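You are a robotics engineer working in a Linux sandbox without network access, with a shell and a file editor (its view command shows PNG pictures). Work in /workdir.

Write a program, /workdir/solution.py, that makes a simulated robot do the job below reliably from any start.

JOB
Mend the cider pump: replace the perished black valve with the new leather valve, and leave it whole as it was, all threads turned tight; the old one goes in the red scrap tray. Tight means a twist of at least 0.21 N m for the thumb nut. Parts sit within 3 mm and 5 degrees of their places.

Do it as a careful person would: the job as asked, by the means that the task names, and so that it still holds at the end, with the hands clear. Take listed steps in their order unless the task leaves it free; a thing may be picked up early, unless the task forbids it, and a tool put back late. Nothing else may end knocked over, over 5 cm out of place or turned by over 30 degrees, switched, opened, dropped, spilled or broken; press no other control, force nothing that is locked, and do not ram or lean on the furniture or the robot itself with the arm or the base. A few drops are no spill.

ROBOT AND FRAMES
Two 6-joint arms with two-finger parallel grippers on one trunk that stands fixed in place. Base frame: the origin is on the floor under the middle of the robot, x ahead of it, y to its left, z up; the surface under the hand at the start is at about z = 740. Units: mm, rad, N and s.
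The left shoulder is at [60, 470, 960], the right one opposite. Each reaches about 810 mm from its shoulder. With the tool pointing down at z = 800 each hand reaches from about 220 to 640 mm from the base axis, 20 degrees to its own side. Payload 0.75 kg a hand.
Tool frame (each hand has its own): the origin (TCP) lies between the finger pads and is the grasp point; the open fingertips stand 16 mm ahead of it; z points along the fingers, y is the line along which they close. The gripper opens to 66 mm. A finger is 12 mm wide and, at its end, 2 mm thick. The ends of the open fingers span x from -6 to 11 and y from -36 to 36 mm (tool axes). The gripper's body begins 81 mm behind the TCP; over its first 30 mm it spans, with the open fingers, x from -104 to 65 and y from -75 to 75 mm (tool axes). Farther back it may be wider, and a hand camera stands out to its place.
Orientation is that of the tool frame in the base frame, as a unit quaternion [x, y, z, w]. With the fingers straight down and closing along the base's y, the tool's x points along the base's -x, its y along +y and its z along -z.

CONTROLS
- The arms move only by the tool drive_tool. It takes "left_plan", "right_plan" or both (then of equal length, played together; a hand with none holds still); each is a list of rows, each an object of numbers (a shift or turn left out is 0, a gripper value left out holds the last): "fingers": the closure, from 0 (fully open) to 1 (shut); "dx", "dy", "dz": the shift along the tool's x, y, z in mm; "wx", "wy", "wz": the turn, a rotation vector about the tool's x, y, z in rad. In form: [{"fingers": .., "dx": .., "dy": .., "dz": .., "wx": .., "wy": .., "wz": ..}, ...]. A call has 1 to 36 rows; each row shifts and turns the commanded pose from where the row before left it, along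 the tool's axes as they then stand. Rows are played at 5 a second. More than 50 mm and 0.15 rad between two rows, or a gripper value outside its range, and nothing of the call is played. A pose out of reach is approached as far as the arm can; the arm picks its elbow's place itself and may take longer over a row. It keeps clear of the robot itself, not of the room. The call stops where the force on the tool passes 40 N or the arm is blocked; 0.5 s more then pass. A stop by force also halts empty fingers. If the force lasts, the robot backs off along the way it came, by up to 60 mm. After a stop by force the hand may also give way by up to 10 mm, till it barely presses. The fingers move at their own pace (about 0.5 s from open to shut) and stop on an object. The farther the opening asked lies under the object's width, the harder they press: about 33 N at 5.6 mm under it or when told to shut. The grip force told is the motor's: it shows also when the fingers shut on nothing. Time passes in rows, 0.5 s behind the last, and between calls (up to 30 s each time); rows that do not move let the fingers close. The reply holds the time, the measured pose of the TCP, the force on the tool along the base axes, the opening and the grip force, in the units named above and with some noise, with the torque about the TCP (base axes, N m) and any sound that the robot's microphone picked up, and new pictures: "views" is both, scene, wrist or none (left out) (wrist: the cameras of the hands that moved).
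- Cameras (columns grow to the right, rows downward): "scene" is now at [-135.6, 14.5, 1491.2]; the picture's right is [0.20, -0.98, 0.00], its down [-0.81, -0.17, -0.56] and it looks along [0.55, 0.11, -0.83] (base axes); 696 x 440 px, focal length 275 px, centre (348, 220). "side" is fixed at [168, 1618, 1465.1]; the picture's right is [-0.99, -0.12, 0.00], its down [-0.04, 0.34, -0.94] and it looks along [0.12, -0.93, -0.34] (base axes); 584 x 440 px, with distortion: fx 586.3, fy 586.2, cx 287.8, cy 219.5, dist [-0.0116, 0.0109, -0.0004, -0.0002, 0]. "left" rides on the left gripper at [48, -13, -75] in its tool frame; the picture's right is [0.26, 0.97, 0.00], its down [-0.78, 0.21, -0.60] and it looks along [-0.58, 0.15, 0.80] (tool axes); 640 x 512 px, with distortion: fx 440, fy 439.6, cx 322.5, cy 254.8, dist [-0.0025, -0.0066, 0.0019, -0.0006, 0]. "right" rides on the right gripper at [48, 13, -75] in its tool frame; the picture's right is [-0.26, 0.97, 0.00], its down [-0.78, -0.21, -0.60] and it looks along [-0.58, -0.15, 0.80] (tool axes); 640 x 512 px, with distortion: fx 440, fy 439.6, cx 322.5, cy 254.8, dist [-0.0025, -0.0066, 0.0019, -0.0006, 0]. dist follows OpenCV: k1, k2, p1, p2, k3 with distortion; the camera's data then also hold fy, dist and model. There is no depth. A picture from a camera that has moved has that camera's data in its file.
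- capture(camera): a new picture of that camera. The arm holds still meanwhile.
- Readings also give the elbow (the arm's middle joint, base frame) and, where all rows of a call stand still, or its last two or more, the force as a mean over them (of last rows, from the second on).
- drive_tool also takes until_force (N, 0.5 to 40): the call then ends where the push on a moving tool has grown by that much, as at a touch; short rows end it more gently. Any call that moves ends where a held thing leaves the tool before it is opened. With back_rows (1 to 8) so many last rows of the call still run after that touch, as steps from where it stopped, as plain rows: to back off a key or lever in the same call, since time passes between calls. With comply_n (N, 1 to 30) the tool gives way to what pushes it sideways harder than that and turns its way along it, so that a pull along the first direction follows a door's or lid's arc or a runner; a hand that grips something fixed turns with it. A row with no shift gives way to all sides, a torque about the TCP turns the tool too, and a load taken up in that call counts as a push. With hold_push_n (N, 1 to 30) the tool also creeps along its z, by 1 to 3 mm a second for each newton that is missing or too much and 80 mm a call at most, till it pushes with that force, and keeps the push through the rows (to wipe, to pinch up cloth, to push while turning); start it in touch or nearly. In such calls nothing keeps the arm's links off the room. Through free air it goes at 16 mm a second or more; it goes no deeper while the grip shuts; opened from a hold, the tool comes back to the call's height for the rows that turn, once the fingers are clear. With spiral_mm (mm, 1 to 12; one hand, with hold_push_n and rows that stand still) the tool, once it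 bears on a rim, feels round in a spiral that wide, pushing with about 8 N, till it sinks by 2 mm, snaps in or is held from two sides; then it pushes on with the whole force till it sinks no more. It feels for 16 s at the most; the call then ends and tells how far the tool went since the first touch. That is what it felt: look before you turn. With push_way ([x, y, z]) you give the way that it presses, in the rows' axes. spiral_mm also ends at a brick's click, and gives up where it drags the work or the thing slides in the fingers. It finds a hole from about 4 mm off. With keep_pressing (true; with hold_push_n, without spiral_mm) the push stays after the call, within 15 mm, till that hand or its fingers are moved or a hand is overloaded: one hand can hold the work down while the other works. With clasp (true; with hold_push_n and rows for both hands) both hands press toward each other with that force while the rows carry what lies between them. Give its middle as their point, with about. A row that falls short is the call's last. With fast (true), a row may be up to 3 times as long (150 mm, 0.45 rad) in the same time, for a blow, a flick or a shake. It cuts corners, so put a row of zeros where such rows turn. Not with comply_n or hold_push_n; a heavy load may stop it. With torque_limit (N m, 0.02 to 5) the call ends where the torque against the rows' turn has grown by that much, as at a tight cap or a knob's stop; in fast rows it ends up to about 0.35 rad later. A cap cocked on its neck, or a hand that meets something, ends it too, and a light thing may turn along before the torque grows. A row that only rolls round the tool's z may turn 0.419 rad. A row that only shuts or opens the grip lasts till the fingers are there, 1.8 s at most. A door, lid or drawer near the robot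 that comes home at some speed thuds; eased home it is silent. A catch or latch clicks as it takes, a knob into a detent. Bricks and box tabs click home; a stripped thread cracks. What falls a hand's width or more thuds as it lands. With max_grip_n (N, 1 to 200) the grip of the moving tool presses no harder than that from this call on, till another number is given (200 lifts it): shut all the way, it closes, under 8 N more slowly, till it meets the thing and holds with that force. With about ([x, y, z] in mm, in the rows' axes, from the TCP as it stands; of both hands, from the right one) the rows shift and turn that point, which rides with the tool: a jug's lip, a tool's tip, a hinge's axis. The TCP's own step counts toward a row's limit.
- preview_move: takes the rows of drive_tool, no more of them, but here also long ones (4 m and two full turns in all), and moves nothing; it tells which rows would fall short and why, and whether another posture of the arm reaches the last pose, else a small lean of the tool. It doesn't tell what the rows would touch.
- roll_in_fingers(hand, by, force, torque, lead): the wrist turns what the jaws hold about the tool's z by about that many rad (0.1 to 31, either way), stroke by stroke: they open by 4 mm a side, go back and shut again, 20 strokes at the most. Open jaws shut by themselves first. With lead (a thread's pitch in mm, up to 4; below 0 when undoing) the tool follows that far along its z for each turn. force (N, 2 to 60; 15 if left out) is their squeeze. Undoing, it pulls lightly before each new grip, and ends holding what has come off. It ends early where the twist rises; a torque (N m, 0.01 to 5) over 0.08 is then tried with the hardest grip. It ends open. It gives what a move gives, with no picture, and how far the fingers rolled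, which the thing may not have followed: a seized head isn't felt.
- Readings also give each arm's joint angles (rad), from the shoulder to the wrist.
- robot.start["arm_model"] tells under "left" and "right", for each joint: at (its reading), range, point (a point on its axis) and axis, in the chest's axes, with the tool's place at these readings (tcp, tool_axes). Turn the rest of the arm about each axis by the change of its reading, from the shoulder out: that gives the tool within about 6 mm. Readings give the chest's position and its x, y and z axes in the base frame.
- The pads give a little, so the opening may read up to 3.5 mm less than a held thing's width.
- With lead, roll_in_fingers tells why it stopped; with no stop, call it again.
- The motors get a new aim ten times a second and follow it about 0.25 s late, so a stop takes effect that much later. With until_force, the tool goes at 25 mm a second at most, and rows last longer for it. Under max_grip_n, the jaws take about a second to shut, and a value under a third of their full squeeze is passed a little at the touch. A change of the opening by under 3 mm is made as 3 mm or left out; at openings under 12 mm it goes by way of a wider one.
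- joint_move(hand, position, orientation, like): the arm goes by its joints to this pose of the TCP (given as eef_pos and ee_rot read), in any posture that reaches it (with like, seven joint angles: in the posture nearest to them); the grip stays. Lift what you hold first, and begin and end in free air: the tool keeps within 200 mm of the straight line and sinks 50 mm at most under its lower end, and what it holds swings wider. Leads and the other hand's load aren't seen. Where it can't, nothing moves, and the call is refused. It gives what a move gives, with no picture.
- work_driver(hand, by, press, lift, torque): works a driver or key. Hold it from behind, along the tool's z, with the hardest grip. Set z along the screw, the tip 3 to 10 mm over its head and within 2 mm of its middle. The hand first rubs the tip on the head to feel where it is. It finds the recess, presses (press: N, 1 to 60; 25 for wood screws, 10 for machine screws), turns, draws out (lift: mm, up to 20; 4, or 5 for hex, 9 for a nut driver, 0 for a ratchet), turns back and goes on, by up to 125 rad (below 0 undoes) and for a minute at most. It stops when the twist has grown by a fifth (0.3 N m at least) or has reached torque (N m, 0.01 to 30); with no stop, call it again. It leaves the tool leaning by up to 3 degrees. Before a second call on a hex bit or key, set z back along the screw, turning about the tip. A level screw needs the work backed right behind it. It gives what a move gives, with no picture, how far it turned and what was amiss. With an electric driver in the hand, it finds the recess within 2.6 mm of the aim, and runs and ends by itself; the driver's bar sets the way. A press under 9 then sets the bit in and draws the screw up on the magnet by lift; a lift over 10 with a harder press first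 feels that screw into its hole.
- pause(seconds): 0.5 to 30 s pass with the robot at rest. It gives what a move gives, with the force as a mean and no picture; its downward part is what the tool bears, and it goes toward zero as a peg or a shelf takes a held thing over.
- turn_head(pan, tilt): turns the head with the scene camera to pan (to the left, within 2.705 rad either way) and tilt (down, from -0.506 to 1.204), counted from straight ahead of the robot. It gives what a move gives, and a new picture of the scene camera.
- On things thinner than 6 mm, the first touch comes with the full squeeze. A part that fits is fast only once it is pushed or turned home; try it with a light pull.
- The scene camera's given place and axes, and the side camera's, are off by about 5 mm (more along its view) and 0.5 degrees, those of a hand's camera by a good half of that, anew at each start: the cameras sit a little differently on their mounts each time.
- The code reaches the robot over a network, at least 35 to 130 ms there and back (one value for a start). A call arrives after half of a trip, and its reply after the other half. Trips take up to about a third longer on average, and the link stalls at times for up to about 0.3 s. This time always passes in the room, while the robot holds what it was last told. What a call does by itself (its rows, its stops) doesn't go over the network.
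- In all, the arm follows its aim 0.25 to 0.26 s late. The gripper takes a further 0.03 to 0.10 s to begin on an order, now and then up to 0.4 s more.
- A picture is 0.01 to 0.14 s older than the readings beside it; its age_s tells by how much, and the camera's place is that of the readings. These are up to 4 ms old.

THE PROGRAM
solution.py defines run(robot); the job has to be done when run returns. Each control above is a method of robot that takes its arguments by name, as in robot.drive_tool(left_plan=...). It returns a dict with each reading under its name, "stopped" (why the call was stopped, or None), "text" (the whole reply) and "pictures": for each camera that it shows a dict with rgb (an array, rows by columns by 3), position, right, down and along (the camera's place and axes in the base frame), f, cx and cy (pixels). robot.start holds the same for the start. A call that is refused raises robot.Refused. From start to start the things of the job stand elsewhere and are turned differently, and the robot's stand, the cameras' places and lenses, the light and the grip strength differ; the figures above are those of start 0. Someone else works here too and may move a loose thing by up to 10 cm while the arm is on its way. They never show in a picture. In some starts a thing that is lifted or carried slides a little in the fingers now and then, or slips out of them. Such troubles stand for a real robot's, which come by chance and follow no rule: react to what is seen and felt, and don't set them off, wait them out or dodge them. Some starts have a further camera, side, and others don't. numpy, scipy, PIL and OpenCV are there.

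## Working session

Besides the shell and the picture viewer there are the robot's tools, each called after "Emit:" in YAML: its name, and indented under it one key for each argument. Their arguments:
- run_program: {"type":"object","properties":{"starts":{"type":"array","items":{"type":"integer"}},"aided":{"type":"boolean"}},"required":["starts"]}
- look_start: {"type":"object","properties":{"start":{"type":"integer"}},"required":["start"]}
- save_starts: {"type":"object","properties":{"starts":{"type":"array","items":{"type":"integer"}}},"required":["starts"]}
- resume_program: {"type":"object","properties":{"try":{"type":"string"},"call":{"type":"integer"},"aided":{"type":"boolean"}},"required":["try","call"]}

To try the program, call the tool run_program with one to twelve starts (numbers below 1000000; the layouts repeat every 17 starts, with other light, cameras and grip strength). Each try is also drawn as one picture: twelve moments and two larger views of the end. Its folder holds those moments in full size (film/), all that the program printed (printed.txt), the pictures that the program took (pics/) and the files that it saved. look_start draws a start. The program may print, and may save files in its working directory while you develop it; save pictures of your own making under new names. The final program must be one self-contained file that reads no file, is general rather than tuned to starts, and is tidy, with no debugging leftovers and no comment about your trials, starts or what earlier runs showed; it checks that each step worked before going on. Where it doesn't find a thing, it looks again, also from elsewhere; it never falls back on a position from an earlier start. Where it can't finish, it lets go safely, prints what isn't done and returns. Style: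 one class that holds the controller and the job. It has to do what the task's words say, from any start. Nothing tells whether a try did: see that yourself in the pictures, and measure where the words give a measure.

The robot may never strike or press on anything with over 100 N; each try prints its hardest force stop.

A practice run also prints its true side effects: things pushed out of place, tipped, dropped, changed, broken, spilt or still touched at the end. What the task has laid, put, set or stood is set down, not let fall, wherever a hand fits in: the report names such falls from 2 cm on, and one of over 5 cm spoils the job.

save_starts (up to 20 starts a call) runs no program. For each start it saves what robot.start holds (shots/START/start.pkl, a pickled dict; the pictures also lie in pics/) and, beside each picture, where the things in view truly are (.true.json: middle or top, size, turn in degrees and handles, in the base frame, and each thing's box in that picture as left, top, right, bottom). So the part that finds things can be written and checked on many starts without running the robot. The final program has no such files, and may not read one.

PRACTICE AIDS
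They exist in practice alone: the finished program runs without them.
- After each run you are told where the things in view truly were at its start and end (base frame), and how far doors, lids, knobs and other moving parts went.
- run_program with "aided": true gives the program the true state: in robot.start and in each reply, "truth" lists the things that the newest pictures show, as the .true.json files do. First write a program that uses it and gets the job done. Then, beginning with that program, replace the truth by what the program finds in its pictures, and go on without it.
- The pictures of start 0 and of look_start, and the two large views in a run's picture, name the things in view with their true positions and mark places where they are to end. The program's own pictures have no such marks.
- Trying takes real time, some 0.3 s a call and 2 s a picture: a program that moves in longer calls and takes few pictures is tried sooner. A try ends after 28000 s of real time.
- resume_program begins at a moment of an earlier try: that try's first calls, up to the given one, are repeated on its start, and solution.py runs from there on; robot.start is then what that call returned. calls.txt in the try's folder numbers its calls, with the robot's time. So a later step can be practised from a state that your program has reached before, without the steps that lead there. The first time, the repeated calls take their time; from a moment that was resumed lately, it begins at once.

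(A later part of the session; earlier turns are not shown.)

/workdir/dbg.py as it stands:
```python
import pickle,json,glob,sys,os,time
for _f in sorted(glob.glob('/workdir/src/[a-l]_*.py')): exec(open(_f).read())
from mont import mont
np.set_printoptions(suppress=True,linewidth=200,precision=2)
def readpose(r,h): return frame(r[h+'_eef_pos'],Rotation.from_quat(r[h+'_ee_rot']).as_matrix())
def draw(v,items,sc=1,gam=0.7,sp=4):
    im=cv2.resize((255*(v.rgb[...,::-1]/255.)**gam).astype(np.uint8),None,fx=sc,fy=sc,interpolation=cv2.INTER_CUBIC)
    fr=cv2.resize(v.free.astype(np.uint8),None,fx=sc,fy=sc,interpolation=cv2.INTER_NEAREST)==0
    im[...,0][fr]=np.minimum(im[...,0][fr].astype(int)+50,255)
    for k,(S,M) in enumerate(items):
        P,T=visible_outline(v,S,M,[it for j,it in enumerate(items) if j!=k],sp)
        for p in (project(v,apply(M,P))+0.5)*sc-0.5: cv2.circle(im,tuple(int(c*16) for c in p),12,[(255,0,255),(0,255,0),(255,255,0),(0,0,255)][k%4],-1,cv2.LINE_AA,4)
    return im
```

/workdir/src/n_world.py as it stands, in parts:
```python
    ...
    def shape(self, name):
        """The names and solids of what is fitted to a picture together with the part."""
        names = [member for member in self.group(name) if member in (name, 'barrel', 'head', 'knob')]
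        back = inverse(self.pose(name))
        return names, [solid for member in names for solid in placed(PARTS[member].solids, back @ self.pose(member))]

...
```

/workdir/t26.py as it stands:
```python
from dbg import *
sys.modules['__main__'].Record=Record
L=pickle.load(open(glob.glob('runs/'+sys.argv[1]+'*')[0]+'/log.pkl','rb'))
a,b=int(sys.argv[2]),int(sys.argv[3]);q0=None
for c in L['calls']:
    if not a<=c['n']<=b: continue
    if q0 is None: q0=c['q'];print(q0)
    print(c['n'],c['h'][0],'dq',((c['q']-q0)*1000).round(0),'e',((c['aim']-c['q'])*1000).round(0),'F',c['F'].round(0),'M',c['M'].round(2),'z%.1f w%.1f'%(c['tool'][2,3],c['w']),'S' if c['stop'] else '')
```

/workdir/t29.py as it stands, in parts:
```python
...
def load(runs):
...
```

```bash
cd /workdir && python3 - <<'E'
import cv2,numpy as np
ims=[cv2.imread('runs/037_start0/film/'+f) for f in ('00_560s.png','01_591s.png','05_692s.png','02_623s.png')]
print(ims[0].shape)
h,w=ims[0].shape[:2]
cs=[cv2.resize(i[int(h*.33):int(h*.6),int(w*.38):int(w*.66)],None,fx=3.2,fy=3.2,interpolation=cv2.INTER_CUBIC) for i in ims]
cv2.imwrite('v/m1.png',np.vstack([np.hstack(cs[:2]),np.hstack(cs[2:])]))
E
python3 t26.py 037_start0 438 488; sed -n 345,356p runs/037_start0/calls.txt | cut -c1-300
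```

```text
(400, 640, 3)
[ 1.2   0.64  1.88 -1.87  1.03  2.47]
438 l dq [0. 0. 0. 0. 0. 0.] e [ 4. -2. -1.  3.  0.  1.] F [ 0.  0. -2.] M [ 0.01 -0.11  0.09] z855.8 w65.5 
439 l dq [ 2. -0.  1. -1. -1.  1.] e [ 3. -2. -1.  4.  1. -0.] F [ 0. -1.  1.] M [ 0.01 -0.08  0.14] z855.8 w52.2 
440 l dq [  2. -11.   1.   3.  -1. -12.] e [  5. -38. -14.  -5.  17.  -0.] F [  1.  -3. -16.] M [ 0.   -0.07 -0.09] z860.3 w52.2 
441 l dq [  2. -21.   1.  14.  -3. -25.] e [  5. -41. -14.  -5.  10.  -4.] F [  2.  -2. -16.] M [-0.01 -0.12 -0.03] z864.3 w52.2 
442 l dq [  2. -27.  -0.  18.  -5. -32.] e [  5. -46. -14.   2.   7. -11.] F [  2.  -6. -18.] M [ 0.   -0.24 -0.01] z866.8 w52.2 
443 l dq [  1. -34.  -0.  33. -11. -52.] e [  5. -46. -14.  -7.  10.  -1.] F [  1.  -4. -17.] M [ 0.05 -0.24  0.01] z867.8 w52.2 
444 l dq [  2. -35.  -1.  37. -13. -60.] e [  4. -54. -14.  -3.   9.  -5.] F [  2.  -5. -20.] M [ 0.   -0.23 -0.01] z867.7 w52.2 
445 l dq [  2. -36.   0.  25.  -9. -56.] e [  4. -58. -20.  -6.  17.  -6.] F [  2.  -5. -22.] M [-0.07  0.07 -0.14] z869.9 w52.2 
446 l dq [  2. -38.  -0.  41. -13. -68.] e [  4. -56. -14.  -6.   9.  -1.] F [  1.  -6. -21.] M [ 0.03 -0.22  0.01] z868.6 w52.2 
447 l dq [  2. -38.  -3.  39.  -9. -70.] e [  5. -59. -17. -15.  18.   7.] F [  2.  -5. -23.] M [-0.01  0.   -0.15] z870.4 w52.2 
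448 l dq [  2. -38.   4.  34. -15. -63.] e [  5. -58.  -4.  -7.  11.  -1.] F [  5. -10. -22.] M [ 0.01 -0.24 -0.02] z868.1 w52.2 
449 l dq [  2. -40.   3.  32.  -5. -55.] e [  5. -58. -18. -15.  11.  -2.] F [  1.  -5. -21.] M [0.   0.02 0.02] z870.9 w52.2 
450 l dq [  2. -41.   3.  40. -16. -68.] e [  5. -55. -15.  -9.  14.   0.] F [  3.  -5. -20.] M [ 0.03 -0.07 -0.16] z868.7 w52.2 
451 l dq [  3. -42.   2.  29.  -9. -60.] e [  4. -58. -17. -15.  14.  -1.] F [  2.  -6. -22.] M [-0.05  0.13  0.05] z871.8 w52.2 
452 l dq [  2. -44.   3.  40. -15. -67.] e [  5. -53. -16.  -4.  13.  -4.] F [  3.  -6. -21.] M [-0.01 -0.25  0.  ] z870.6 w52.2 
453 l dq [  2. -45.   3.  31. -11. -62.] e [  5. -59. -18.  -9.  17.  -2.] F [  2.  -5. -22.] M [ 0.01  0.01 -0.16] z872.6 w52.2 
454 l dq [  2. -45.   1.  36. -19. -69.] e [  5. -56. -12.  -0.  14.  -4.] F [  3.  -8. -21.] M [ 0.03 -0.25  0.03] z871.6 w52.2 
455 l dq [  2. -47.   2.  41. -12. -76.] e [  5. -60. -21.  -7.  15.  -1.] F [  2.  -4. -22.] M [-0.05  0.   -0.18] z872.8 w52.2 
456 l dq [  2. -47.  -5.  42. -10. -82.] e [  4. -71. -17. -15.  14.   4.] F [  3.  -7. -25.] M [-0.01 -0.17  0.06] z874.6 w52.2 
457 l dq [  3. -47.  -2.  37. -10. -76.] e [  5. -68.   1. -13.  10.   3.] F [  4. -12. -23.] M [-0.01 -0.21  0.09] z874.7 w52.2 
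458 l dq [  3. -48.  -1.  27.  -4. -68.] e [  4. -74.  -2. -14.  11.   0.] F [  4. -13. -26.] M [0.   0.06 0.09] z876.9 w52.2 
459 l dq [  3. -49.   8.  32.  -5. -71.] e [  5. -69.  -7. -10.   9.  -0.] F [  5. -13. -25.] M [-0.07 -0.11  0.17] z874.2 w52.2 
460 l dq [  3. -50.   6.  24.  -3. -66.] e [  5. -69. -21. -16.  13.   3.] F [  3.  -7. -25.] M [ 0.   -0.04  0.05] z876.4 w52.2 
461 l dq [  2. -52.   5.  38. -10. -78.] e [  5. -66. -18. -11.  12.   1.] F [  2.  -5. -25.] M [ 0.02 -0.2   0.05] z874.8 w52.2 
462 l dq [  2. -52.   1.  35. -10. -78.] e [  5. -71. -19.  -9.  14.  -3.] F [  3.  -8. -26.] M [-0.02 -0.14  0.13] z876.6 w52.2 
463 l dq [  3. -53.   0.  47. -15. -90.] e [  4. -66. -18.  -7.  13.   1.] F [  2.  -5. -23.] M [ 0.01 -0.24  0.05] z875.1 w52.2 
464 l dq [  3. -53.  -4.  50.  -6. -90.] e [  4. -68. -20. -19.  18.   9.] F [  3.  -7. -24.] M [-0.06  0.06 -0.04] z877.5 w52.2 
465 l dq [  2. -55.   6.  41. -13. -77.] e [  5. -68.  -9.  -9.  11.  -6.] F [  3. -13. -24.] M [ 0.   -0.15  0.16] z875.2 w52.2 
466 l dq [  2. -56.   7.  26. -10. -73.] e [  4. -67. -24. -10.  16.   0.] F [  2.  -7. -25.] M [-0.06  0.09  0.01] z877.6 w52.2 
467 l dq [  2. -56.   5.  35.  -7. -79.] e [  5. -65. -17.  -6.   8.  -2.] F [  4.  -8. -23.] M [ 0.   -0.1  -0.02] z877.7 w52.2 
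468 l dq [  2. -58.   3.  34.  -9. -78.] e [  5. -71. -21.  -8.  13.  -3.] F [  2.  -6. -25.] M [ 0.03 -0.07 -0.06] z879.3 w52.2 
469 l dq [  2. -59.  -1.  55. -18. -99.] e [  4. -67. -16. -14.  14.   5.] F [  3.  -6. -24.] M [ 0.01 -0.21  0.02] z877.0 w52.2 
470 l dq [  2. -60.  -5.  45.  -5. -90.] e [  4. -66. -19. -14.  14.   1.] F [  3.  -7. -24.] M [-0.04  0.08 -0.02] z881.9 w52.2 
471 l dq [  3. -60.  10.  37. -11. -80.] e [  4. -73.  -8. -10.   8.  -5.] F [  5. -14. -24.] M [-0.06 -0.09  0.18] z877.4 w52.2 
472 l dq [  3. -62.   8.  27.  -9. -74.] e [  5. -68. -21. -14.  15.   1.] F [  3.  -7. -24.] M [-0.03 -0.09  0.08] z880.2 w52.2 
473 l dq [  3. -62.   7.  33. -10. -83.] e [  5. -65. -18.  -3.  10.  -1.] F [  2.  -5. -22.] M [-0.01 -0.27  0.01] z879.9 w52.2 
474 l dq [  3. -62.  -1.  35.  -8. -84.] e [  5. -73. -15.  -8.  13.  -1.] F [  3.  -6. -24.] M [-0.03 -0.04 -0.17] z882.5 w52.2 
475 l dq [  3. -64.  11.  33. -12. -86.] e [  5. -69.  -9.  -3.  10.  -1.] F [  6. -12. -25.] M [-0.01 -0.23  0.03] z879.6 w52.2 
476 l dq [  2. -66.   8.  32.  -9. -83.] e [  5. -66. -20. -23.  18.  10.] F [  2.  -6. -25.] M [-0.07  0.01  0.08] z881.9 w52.2 
477 l dq [  3. -66.   6.  46. -13. -91.] e [  4. -67. -17. -12.   9.  -2.] F [  2.  -6. -23.] M [ 0.   -0.28 -0.03] z880.5 w52.2 
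478 l dq [  3. -66.   4.  42. -12. -94.] e [  5. -70. -22. -10.  15.   1.] F [  3.  -8. -25.] M [-0.01 -0.15  0.12] z881.6 w52.2 
479 l dq [  3. -55.   2.  38. -14. -66.] e [  5.  -1. -13.  -8.  10.  -4.] F [-1.  1. -7.] M [ 0.   -0.13  0.16] z876.7 w52.2 
480 l dq [  3. -41.   0.  38. -16. -62.] e [  5.  -2. -14. -12.  18.   5.] F [-1.  4. -7.] M [ 0.03 -0.03 -0.18] z869.9 w52.2 
481 l dq [  2. -28.   1.  24. -11. -47.] e [  5.   3. -15. -14.  20.   8.] F [-2.  4. -4.] M [0.02 0.14 0.01] z865.4 w52.2 
482 l dq [  2. -17.   0.  18.  -6. -34.] e [  5.   2. -14. -16.  12.   8.] F [-2.  4. -5.] M [-0.06  0.01  0.06] z861.4 w52.2 
483 l dq [  0.  -6.   0.   9.  -7. -21.] e [  7.   3. -14. -15.  17.   9.] F [-2.  4. -4.] M [-0.01  0.14 -0.03] z856.8 w52.2 
484 l dq [ 0.  2. -2. -4.  0. -9.] e [  5.   6. -12. -14.  10.  10.] F [-3.  5. -1.] M [0.01 0.26 0.05] z855.8 w52.2 
485 l dq [  0.   8.  -2. -17.  11.   3.] e [  5.  12. -14.  -7.   5.  10.] F [-6.  8.  3.] M [ 0.07  0.3  -0.08] z855.9 w52.2 
486 l dq [-1.  4. -3. -8.  2. -1.] e [ 6. -9. -9.  9. -5.  2.] F [-2.  2. -2.] M [ 0.14 -0.25  0.14] z855.9 w52.2 
487 l dq [ -1.   5.  -4. -10.   4.  -2.] e [ 5. 19. -7.  0. -4. 14.] F [-6.  9.  7.] M [ 0.11  0.13 -0.05] z855.9 w52.2 
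488 l dq [-0.  5. -4. -8.  5. -2.] e [ 4. -2. -2.  4. -0. -3.] F [-1.  3.  1.] M [-0.11  0.03 -0.19] z855.9 w52.2 
345 573.6 s drive_tool
346 574.7 s drive_tool
347 575.8 s drive_tool
348 576.9 s drive_tool
349 578.0 s drive_tool
350 578.8 s drive_tool
351 580.4 s drive_tool
352 581.4 s drive_tool
353 582.5 s drive_tool
354 583.5 s drive_tool
355 584.6 s drive_tool
356 585.6 s drive_tool
```

View /workdir/v/m1.png

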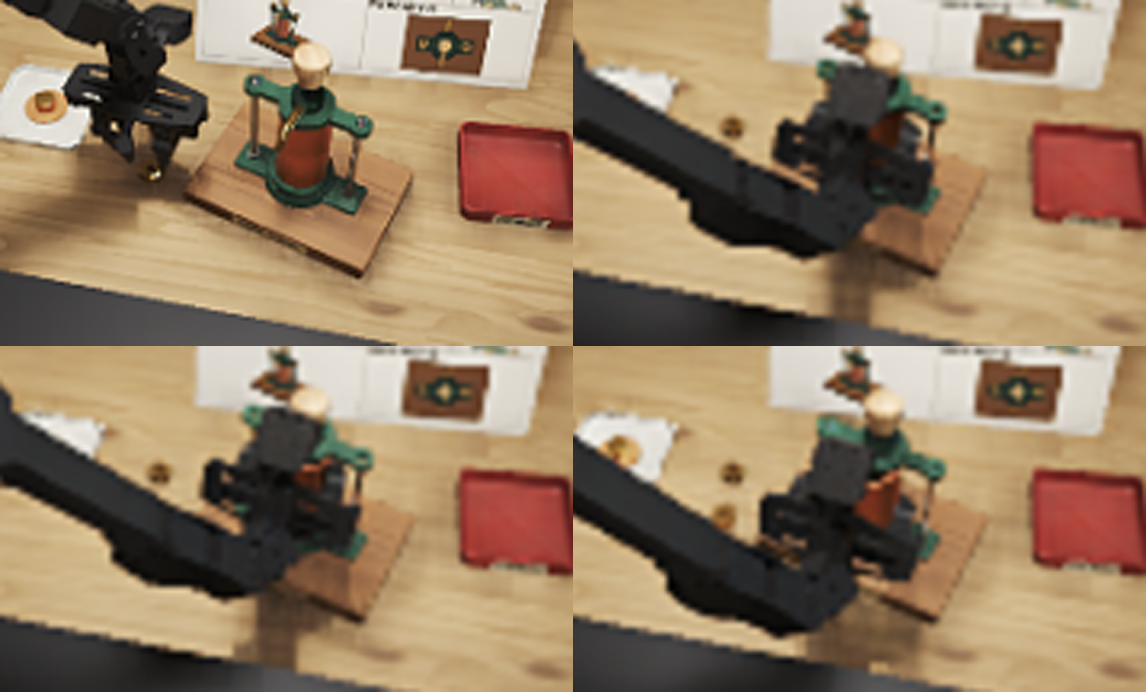

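```bash
cd /workdir && python3 - <<'E'
import pickle,sys
from types import SimpleNamespace as Record
for r,i in (('035_start0',2),('030_start0',40),('030_start3',39)):
    L=pickle.load(open('/workdir/runs/%s/log.pkl'%r,'rb'))
    print(r,[(o['name'][-7:],o['centre'],o['tilt']) for o in L['log'][i]['truth'] if any(k in o['name'] for k in ('barrel','plunger','head','guard','foot'))])
E
python3 t26.py 037_start0 393 404;python3 t26.py 037_start0 417 426;python3 t26.py 037_start0 506 520;python3 t26.py 037_start0 544 564; echo; python3 t26.py 035_start0 412 470 | cut -c1-140 | head -40
```

```text
035_start0 [('mp foot', [389.0, 64.0, 822.0], 0), (' barrel', [390.0, 65.0, 873.0], 1), ('plunger', [391.0, 65.0, 897.0], 1), ('mp head', [372.0, 70.0, 936.0], 1), ('er grip', [390.0, 65.0, 967.0], 1)]
030_start0 [('mp foot', [389.0, 64.0, 822.0], 0), (' barrel', [390.0, 65.0, 875.0], 0), ('plunger', [389.0, 65.0, 898.0], 0), ('mp head', [372.0, 70.0, 937.0], 0), ('er grip', [389.0, 65.0, 968.0], 0)]
030_start3 [('mp foot', [381.0, -85.0, 822.0], 0), (' barrel', [381.0, -86.0, 872.0], 1), ('plunger', [382.0, -86.0, 896.0], 1), ('mp head', [367.0, -95.0, 935.0], 1), ('er grip', [382.0, -87.0, 966.0], 1)]
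[ 1.21  0.62  1.9  -1.84  1.01  2.48]
393 l dq [0. 0. 0. 0. 0. 0.] e [ 4. -2. -3.  9.  3. -2.] F [ 0. -2. -2.] M [ 0.   -0.11  0.09] z855.7 w65.9 
394 l dq [-5.  0.  1. -0.  3.  2.] e [ 9. -3. -4.  9.  0. -4.] F [ 1. -2. -0.] M [ 0.02 -0.1   0.18] z855.7 w52.5 
395 l dq [-5. -2. -0.  7.  2. -3.] e [  3. -47. -14.  -5.  19. -10.] F [  2.  -6. -18.] M [-0.09 -0.13  0.02] z856.2 w52.5 
396 l dq [-5. -3.  1.  8.  0. -5.] e [  4. -52. -16.   1.  20. -18.] F [  4.  -9. -20.] M [-0.12 -0.14  0.  ] z856.4 w52.5 
397 l dq [ -5.  -5.   1.  10.  -1. -10.] e [  4. -60. -19.  -7.  24. -14.] F [  2.  -6. -21.] M [-0.07  0.07 -0.12] z856.7 w52.5 
398 l dq [ -4.  -5.  -5.  13.   8. -27.] e [  3. -69. -17. -14.  19.   2.] F [  3.  -6. -25.] M [ 0.04  0.   -0.15] z859.5 w52.5 
399 l dq [ -4.  -5.  -8.  21.   8. -40.] e [  5. -66. -16.  -0.  10.  -2.] F [  4.  -8. -22.] M [ 0.04 -0.23  0.01] z859.7 w52.5 
400 l dq [ -7.  -7.  -7.  17.   6. -36.] e [  6. -75.  -3. -17.  17.   4.] F [  6. -14. -27.] M [0.01 0.18 0.04] z860.3 w52.5 
401 l dq [ -8.  -8.  -9.  20.  -2. -35.] e [  6. -18. -13.   4.   3.   7.] F [-1.  2. -7.] M [ 0.18 -0.11  0.1 ] z859.5 w52.5 
402 l dq [ -7.   0. -11.  13.   7. -26.] e [  9.   7. -12.  -1.   8.   9.] F [-1.  4. -1.] M [ 0.17 -0.01  0.29] z858.6 w52.5 
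403 l dq [-10.  -1.  -5.  -6.   2. -26.] e [  6. -13.   3.   5.  -4.  20.] F [ 3. -4. -3.] M [ 0.29 -0.18  0.16] z858.4 w52.5 
404 l dq [ -8.   2.  -8.  -3.   8. -26.] e [10. 15. -5. 15.  4. 22.] F [0. 2. 5.] M [ 0.25  0.15 -0.04] z858.5 w52.5 
[ 1.21  0.64  1.87 -1.82  1.04  2.47]
417 l dq [0. 0. 0. 0. 0. 0.] e [ 4. -1. -5.  5.  2. -1.] F [-0.  0. -0.] M [ 0.   -0.11 -0.01] z854.8 w65.9 
418 l dq [ 2. -1. -2. -2. -3. -1.] e [ 2. -0. -3.  8.  4. -0.] F [ 2. -2. -0.] M [ 0.03 -0.01 -0.13] z855.4 w52.9 
419 l dq [ 3. -2. -4.  4. -1. -9.] e [  3. -46. -14.  -7.  16.  -6.] F [  4.  -5. -17.] M [-0.1  -0.13 -0.03] z856.2 w52.9 
420 l dq [  2.  -4.  -3.   5.  -5. -12.] e [  4. -49. -17.  -0.  21. -12.] F [  3.  -8. -20.] M [-0.15 -0.19 -0.02] z856.4 w52.9 
421 l dq [  0.  -4.  -4.   3.  -1. -23.] e [  6. -60. -19.  -3.  19.  -4.] F [  4.  -6. -23.] M [ 0.02 -0.06 -0.08] z857.5 w52.9 
422 l dq [ -2.  -5.  -2. -10.  -1. -14.] e [  6. -75.  -6. -10.  12.  -4.] F [  4. -14. -26.] M [-0.03 -0.02  0.17] z858.4 w52.5 
423 l dq [ -4.  -7.  -5.   3. -11. -14.] e [  5. -15. -14.  -6.   4.   6.] F [-0.  2. -9.] M [ 0.03 -0.21  0.03] z857.6 w52.5 
424 l dq [-3.  1. -8. -2. -2. -5.] e [ 10.   9. -13.  -7.   8.   4.] F [-2.  6.  0.] M [ 0.    0.14 -0.01] z856.5 w52.5 
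425 l dq [ -2.   7. -13.  -2.   7.  -5.] e [11. 13. -9.  3.  4.  7.] F [-2.  5.  2.] M [ 0.06  0.2  -0.06] z856.4 w52.5 
426 l dq [ -5.   4.  -4. -25.  -3.   1.] e [ 7. -6.  4.  6. -7. 11.] F [ 0. -4.  0.] M [ 0.13 -0.1   0.3 ] z855.9 w52.5 
[ 1.19  0.64  1.9  -1.91  1.01  2.48]
506 l dq [0. 0. 0. 0. 0. 0.] e [-6. -2. -0. -1.  1.  4.] F [-2. -0. -1.] M [ 0.01 -0.02 -0.04] z854.7 w65.9 
507 l dq [-0.  0. -2.  7.  3. -7.] e [-6. -3.  1. -7. -2. 11.] F [-3.  1.  1.] M [-0.07 -0.21 -0.13] z854.8 w52.2 
508 l dq [ 0. -1. -0.  7.  1. -8.] e [ -6. -47. -15.  -4.  20.  -8.] F [ -1.  -6. -19.] M [-0.04 -0.02 -0.04] z854.9 w52.2 
509 l dq [ 0. -3.  2.  5.  1. -9.] e [ -7. -51. -16.   0.  17. -12.] F [ -1.  -4. -20.] M [-0.04 -0.23 -0.08] z855.6 w52.2 
510 l dq [  1.  -3.  -1.   8.   7. -23.] e [ -6. -62. -15. -11.  18.   4.] F [ -1.  -5. -24.] M [-0.08 -0.23 -0.07] z856.6 w52.2 
511 l dq [  2.  -4.  -3.  14.  10. -30.] e [ -7. -71. -20. -14.  14.   1.] F [ -3.  -2. -24.] M [-0.15 -0.35 -0.3 ] z858.0 w52.2 
512 l dq [  2.  -5.  -4.  20.  10. -37.] e [ -7. -65. -16.  -8.  10.   1.] F [ -3.  -0. -21.] M [-0.12 -0.37 -0.21] z858.1 w52.2 
513 l dq [  2.  -7.  -6.  21.  12. -39.] e [ -7. -71. -21. -11.  14.   3.] F [ -3.  -2. -26.] M [-0.07 -0.33 -0.28] z859.6 w52.2 
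514 l dq [  3.  -7.  -9.  29.  11. -40.] e [ -7. -66. -15.  -9.   8.  -5.] F [ -3.  -3. -22.] M [-0.1  -0.29 -0.22] z859.6 w52.2 
515 l dq [  3.  -8. -10.  34.  10. -46.] e [ -6. -72. -21. -12.  16.  -4.] F [ -3.  -2. -26.] M [-0.12 -0.47 -0.14] z860.0 w52.2 
516 l dq [  3.   5. -10.  18.  19. -21.] e [ -6.  -0. -13. -14.   9.   2.] F [-6.  7. -3.] M [-0.05  0.07 -0.03] z856.1 w52.2 
517 l dq [  3.   5. -10.  19.  18. -18.] e [ -6.   8. -12. -15.   6.  11.] F [-8.  8. -1.] M [-0.1  -0.14  0.02] z856.0 w52.2 
518 l dq [  4.  10. -11.  11.  26.  -9.] e [ -7.  13. -13. -21.   9.  12.] F [-11.  11.   2.] M [-0.06  0.24 -0.25] z856.0 w52.2 
519 l dq [  4.  10. -12.  11.  26.  -9.] e [ -6.  15.  -9. -10.  -0.  12.] F [-9.  9.  5.] M [-0.01 -0.02 -0.21] z856.0 w52.2 
520 l dq [  4.  10. -12.  11.  26.  -9.] e [-6. 18. -7. -5. -4. 12.] F [-9. 10.  7.] M [-0.06 -0.1  -0.11] z855.9 w52.2 
[ 1.2   0.64  1.93 -1.96  1.05  2.53]
544 l dq [0. 0. 0. 0. 0. 0.] e [ 5.  1. -1.  1.  6.  4.] F [-0.  2. -0.] M [ 0.04  0.04 -0.08] z855.0 w65.9 
545 l dq [ 3. -0. -1.  0. -1. -5.] e [2. 1. 1. 1. 8. 9.] F [-0. -2. -0.] M [ 0.02 -0.08  0.17] z855.1 w54.4 
546 l dq [ 4. -6. -0. -3.  7. -7.] e [  5. -41. -14.  -1.  14.  -6.] F [  1.  -4. -16.] M [ 0.03  0.16 -0.05] z859.4 w54.0 
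547 l dq [  3. -20.  -1.   9.   2. -24.] e [  5. -39. -12.  -4.  11.   0.] F [  1.  -3. -16.] M [-0.03 -0.16 -0.01] z864.7 w54.0 
548 l dq [  4. -29.   0.  19.  -7. -38.] e [  5. -44. -14.   0.  13.  -6.] F [  2.  -5. -19.] M [ 0.   -0.15  0.05] z866.9 w53.6 
549 l dq [  5. -31.  -0.  22.  -6. -42.] e [  4. -49. -13.   1.  11.  -9.] F [  1.  -5. -19.] M [ 0.   -0.18 -0.03] z867.7 w53.6 
550 l dq [  5. -33.  -0.  28. -10. -53.] e [  5. -53. -13.  -0.  15.  -5.] F [  3.  -6. -22.] M [ 0.   -0.14 -0.04] z867.3 w53.6 
551 l dq [  6. -33.  -3.  34.  -7. -63.] e [  4. -61. -15. -10.  16.   3.] F [  2.  -4. -21.] M [ 0.01  0.09 -0.14] z868.0 w53.6 
552 l dq [ 10. -34.  -6.  32.   8. -58.] e [  2. -66. -19. -12.  19.  -1.] F [  0.  -5. -22.] M [0.   0.21 0.02] z871.7 w53.6 
553 l dq [ 11. -35.  -6.  35.   9. -63.] e [  3. -64. -17.   5.  11. -11.] F [  2.  -7. -22.] M [-0.01 -0.21  0.02] z872.5 w53.6 
554 l dq [ 14. -35. -10.  40.  18. -72.] e [  3. -72. -17.  -5.  13.  -3.] F [  2.  -7. -25.] M [ 0.   -0.13  0.01] z874.6 w53.6 
555 l dq [ 12. -36.   4.  28.   5. -66.] e [ -2. -76.  -4.  -9.   9.  -3.] F [  4. -14. -26.] M [-0.05 -0.09  0.19] z869.9 w53.6 
556 l dq [ 11. -36.   3.  29.   4. -67.] e [ -3. -72. -21. -13.  13.   4.] F [  1.  -7. -26.] M [-0.04 -0.03  0.14] z870.2 w53.6 
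557 l dq [  7. -39.   4.  28. -16. -51.] e [ -1. -14. -14. -13.  15.  10.] F [-2.  3. -9.] M [ 0.08 -0.09  0.03] z868.0 w53.6 
558 l dq [  5. -29.   4.   9.  -8. -30.] e [ -1.   6. -13. -12.  14.   2.] F [-4.  3. -2.] M [-0.02  0.26  0.02] z866.2 w53.3 
559 l dq [  7. -18.   3.  -3.  12. -18.] e [  4.   5. -12.  -2.  13.   3.] F [-3.  4. -1.] M [0.01 0.33 0.02] z865.4 w53.3 
560 l dq [ 8. -5. -2. -6. 25. -8.] e [  4.   4.  -8. -10.  10.   9.] F [-2.  4. -0.] M [ 0.03  0.21 -0.01] z862.5 w53.3 
561 l dq [  9.  -5.  -3.  -1.  20. -13.] e [  5. -16. -11.   4.   8.   2.] F [ 0.  0. -8.] M [-0.04 -0.22 -0.01] z861.6 w53.3 
562 l dq [11.  6. -8. -7. 35. -7.] e [ 3.  7. -8. -8.  7. 13.] F [-2.  5. -1.] M [0.11 0.12 0.12] z860.7 w53.3 
563 l dq [ 11.   6. -12.   3.  30. -14.] e [ -1. -11.  -6.   6.  -8.   5.] F [-2.  3. -3.] M [ 0.04 -0.24  0.03] z859.9 w53.3 
564 l dq [ 11.   4. -17.  18.  21. -27.] e [-1. -5. -1.  4. -7. 11.] F [-4.  4.  1.] M [-0.02 -0.18 -0.06] z859.4 w53.3 

[ 1.47  1.01  0.48 -1.21  1.95  1.6 ]
412 l dq [0. 0. 0. 0. 0. 0.] e [  1.   9. -55. -37.  15. -21.] F [ -2.  14. -11.] M [-0.1   0.17 -0.12] z1022.8 w54.8 
413 l dq [ 19.  10.   0.  26. -23.  13.] e [  1. -51. -20. -22.  -2.  -4.] F [  1. -10. -13.] M [ 0.07 -0.1   0.11] z1012.8 w54.8 
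414 l dq [-16.  46. -34. -40.  41. -29.] e [ -1.  13. -56. -36.  14. -22.] F [ -2.  10. -10.] M [-0.08  0.18 -0.17] z1014.2 w54.8 
415 l dq [  1.  50. -18. -17.  12. -11.] e [  0. -41. -37. -20.   3. -10.] F [  0.  -7. -14.] M [ 0.07 -0.05  0.1 ] z1004.4 w54.8 
416 l dq [  9.  53. 120.  22. -66.  36.] e [0. 0. 0. 0. 0. 0.] F [-1. 15. -8.] M [-0.08  0.   -0.06] z961.4 w54.8 S
417 l dq [   6.   54.  269.   44. -134.  107.] e [0. 0. 0. 0. 0. 0.] F [-0. 13. -8.] M [-0.07 -0.06 -0.13] z918.6 w54.8 S
```

```bash
cd /workdir && cat t29.py t30.py; python3 - <<'E'
import pickle,sys,numpy as np
from types import SimpleNamespace as Record
np.set_printoptions(suppress=True,linewidth=200,precision=2)
for r in ('035_start0','036_start9'):
    L=pickle.load(open('/workdir/runs/%s/log.pkl'%r,'rb'));C=L['calls']
    print(r,len(C))
    for a,b,c in zip(C,C[1:],C[2:]):
        if a['rows']==b['rows']==c['rows']==3 and abs(b['aim'][0]-a['aim'][0])>.035 and abs(b['aim'][0]-c['aim'][0])<.02:
            if b['held'] or a['n']%5==0: print(a['n'],a['held'],a['q'][1:5],'F',(a['F']+b['F'])/2,'e',((a['aim']-a['q']+b['aim']-b['q'])*500).round(),'+-',np.abs((a['aim']-a['q']-b['aim']+b['q'])*500).round())
E
```

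```text
from dbg import *
def load(runs):
    D=[]
    for r in runs:
        L=pickle.load(open(glob.glob('runs/'+r+'*')[0]+'/log.pkl','rb'));last={}
        for c in L['calls']:
            p=last.get(c['h']);last[c['h']]=c
            if p is None or c['stop'] or p['stop']: continue
            arm=L['arms'][c['h']];T,P,J=forward(arm,c['q']);ax=J[3:].T
            lev=lambda X:np.array([np.cross(ax[j],X-P[j])[2] for j in range(6)])/1000
            D.append(Record(run=r,n=c['n'],h=c['h'],q=c['q'],e=c['aim']-c['q'],dq=c['q']-p['q'],da=c['aim']-p['aim'],rows=c['rows'],held=c['held'],w=c['w'],F=c['F'],elbow=lev(P[2]),wrist=lev(P[4]),tcp=lev(T[:3,3]),hand=lev(apply(T,(0,0,-110))),J=J))
    return D
def scatter(panels,file='v/m1.png',cols=3):
    ims=[]
    for title,pts in panels:
        im=np.full((400,430,3),255,np.uint8);X=np.array([p[:2] for p in pts]);lo,hi=X.min(0),X.max(0)+1e-9;m=lambda p:(int(40+(p[0]-lo[0])/(hi[0]-lo[0])*370),int(370-(p[1]-lo[1])/(hi[1]-lo[1])*340))
        for y in np.arange(np.ceil(lo[1]/10)*10,hi[1],10): cv2.line(im,m((lo[0],y)),m((hi[0],y)),(0,0,0) if y==0 else (220,220,220));cv2.putText(im,'%d'%y,(2,m((0,y))[1]),0,.4,(0,0,0))
        for x in np.linspace(lo[0],hi[0],5): cv2.putText(im,'%.1f'%x,(m((x,0))[0]-12,392),0,.4,(0,0,0))
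        for p in pts: cv2.circle(im,m(p),4,p[2],-1 if p[3] else 1,cv2.LINE_AA)
        cv2.putText(im,title,(60,18),0,.6,(0,0,0));ims.append(im)
    mont(ims,file,cols,1.,['']*len(ims))
def grav(d): return np.array([(.8*d.elbow[j]/2*(j<2)+.6*(d.elbow[j]*(j<2)+d.wrist[j])/2*(j<3)+.9*d.hand[j])*9.81 for j in range(6)])
if __name__=='__main__':
    D=load(sys.argv[1:]);C=[(200,0,0),(0,150,0),(0,0,0),(200,200,0),(200,0,200),(0,150,200)]
    scatter([('q%d'%(j+1),[(grav(d)[j],d.e[j]*1000,(0,0,255) if d.held else C[sys.argv[1:].index(d.run)],d.dq[j]>0) for d in D if abs(d.dq[j])>.004]) for j in range(6)])
from t29 import *
for runs in (['035'],['031'],['032'],['033']):
    D=[d for d in load(runs) if d.h==('left' if runs==['035'] else 'right')]
    A=[];y=[];who=[]
    for d in D:
        if d.held and runs!=['035']: continue
        if d.w<60 and d.w>50 and d.n<402: continue
        T=forward(ARM:=pickle.load(open(glob.glob('runs/'+runs[0]+'*')[0]+'/log.pkl','rb'))['arms'][d.h] if not A else ARM,d.q)[0]
        G=np.linalg.solve(d.J,carried(T[:3,3]-(350,0,950)));g=grav(d)
        for j in range(6):
            if abs(d.dq[j])<.003 or np.sign(d.dq[j])!=np.sign(d.da[j]): continue
            s=np.sign(d.dq[j]);o=np.eye(6)[j];L=bool(d.held)*d.tcp[j]
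            A.append(np.r_[G[j]*[1,1,1,1e-3,1e-3,1e-3]*1000,o*g[j],o*s,o*s*abs(g[j]),o*L,o*s*abs(L)]);y.append(d.e[j]*1000);who.append((j,d.n))
    A=np.array(A);y=np.array(y);reg=np.r_[[.2]*3,[.05]*3,[.2]*6,[.2]*6,[.3]*6,[.02]*6,[.1]*6]
    x=np.linalg.solve(A.T@A+np.diag(reg**2),A.T@y);r=y-A@x;J=np.array(who)[:,0]
    print(runs,len(y),'E',x[:6]);print(' sag/g',x[6:12],'\n play',x[12:18],'\n play/g',x[18:24],'\n load',x[24:30],'\n play/load',x[30:]);print(' rms',[r[J==j].std().round(1) for j in range(6)])
    print([(w,round(a)) for w,a in zip(who,r) if abs(a)>7])
for i in range(0,17,3):
    s=pickle.load(open(f'shots/{i}/start.pkl','rb'));print(s['left_eef_pos'],s['left_ee_rot'],s['right_eef_pos'],s['right_ee_rot'])
035_start0 76
340 [] [-0.16  2.24  0.17  0.93] F [-0.15 -0.25 -0.55] e [ 10.  -4.  -2. -22.   3.  23.] +- [2. 7. 5. 6. 6. 1.]
370 [] [ 0.02  2.07 -0.05  1.08] F [ 0.7  -0.45 -0.7 ] e [  4.  -3.  -4. -11.   5.   9.] +- [ 1. 11.  6.  6.  4.  2.]
413 ['barrel'] [ 1.02  0.48 -1.18  1.93] F [ -0.35   0.   -11.55] e [  0. -19. -38. -29.   6. -13.] +- [ 1. 32. 18.  7.  8.  9.]
036_start9 88
340 [] [-0.14  1.17  0.12  2.01] F [0.7  0.25 0.35] e [  225.    -2.  1040.    26. -1066.   -63.] +- [ 5. 26. 33.  5.  4. 30.]
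360 [] [ 0.34  1.02 -0.05  1.49] F [ 0.85  0.05 -0.3 ] e [ 1238.   634.  2463.   403. -2304.  1247.] +- [ 11.  50.  60. 165.   4.  20.]
380 [] [ 0.04  1.84 -0.79  0.84] F [ 0.5  0.5 -2.4] e [ 1819.  -188.  6160.   843. -3220.   631.] +- [19. 79. 28.  6. 47. 86.]
```

```bash
cd /workdir
for r in runs/029*; do echo $r; grep -B8 -A6 "clamp .* barrel" $r/dev.txt | cut -c1-170 | head -30; done; ls v | head -50
```

```text
runs/029_start0
Done: take off the second nut
  #222 t462 === STEP 3 barrel
  #222 t462 take barrel right lean 1.22 merit 0.70 to [ 317. -400.  740.]
  #225 t472 went right [352.3  11.7 882.6] off [ 0.6 -0.9  0.2] 6s
  #226 t472 v35 foot ok q0.84 c0.68 n516 d [2.  4.9 2.9] tilt 0.9 
  #227 t474 settle x0 [-0.7  0.1  0.3] [ 0.1 -0.1  0.2]
  #228 t474 v36 foot ok q0.76 c0.69 n558 d [-0.2  0.  -0.2] tilt 0.1 
  #237 t485 settle x8 [-2.4  2.3  0.5] [-0.4 -0.3 -0.9]
  #239 t487 clamp right barrel 55.9 33.0
  #241 t489 settle x2 [-0.2 -0.2  5.9] [ 0.6 -0.3 -0.3]
  #243 t492 settle x2 [ 0.6  1.4 11.8] [ 0.5 -1.  -0.1]
  #245 t494 settle x2 [ 1.3  1.5 17.3] [ 1.  -1.4 -0.2]
  #246 STOP stopped in row 2 (right hand): the force on the tool passed its limit at 40 N (the readings are from after the stop); the commande
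  #247 t496 settle x2 [ 1.6  2.4 23.3] [ 1.3 -1.3 -0. ]
  #249 t499 settle x2 [ 3.2  4.8 27.8] [ 1.5 -1.4 -0.1]
runs/029_start5
runs/029_start9
a.png
a.txt
b.txt
m1.png
m2.png
```

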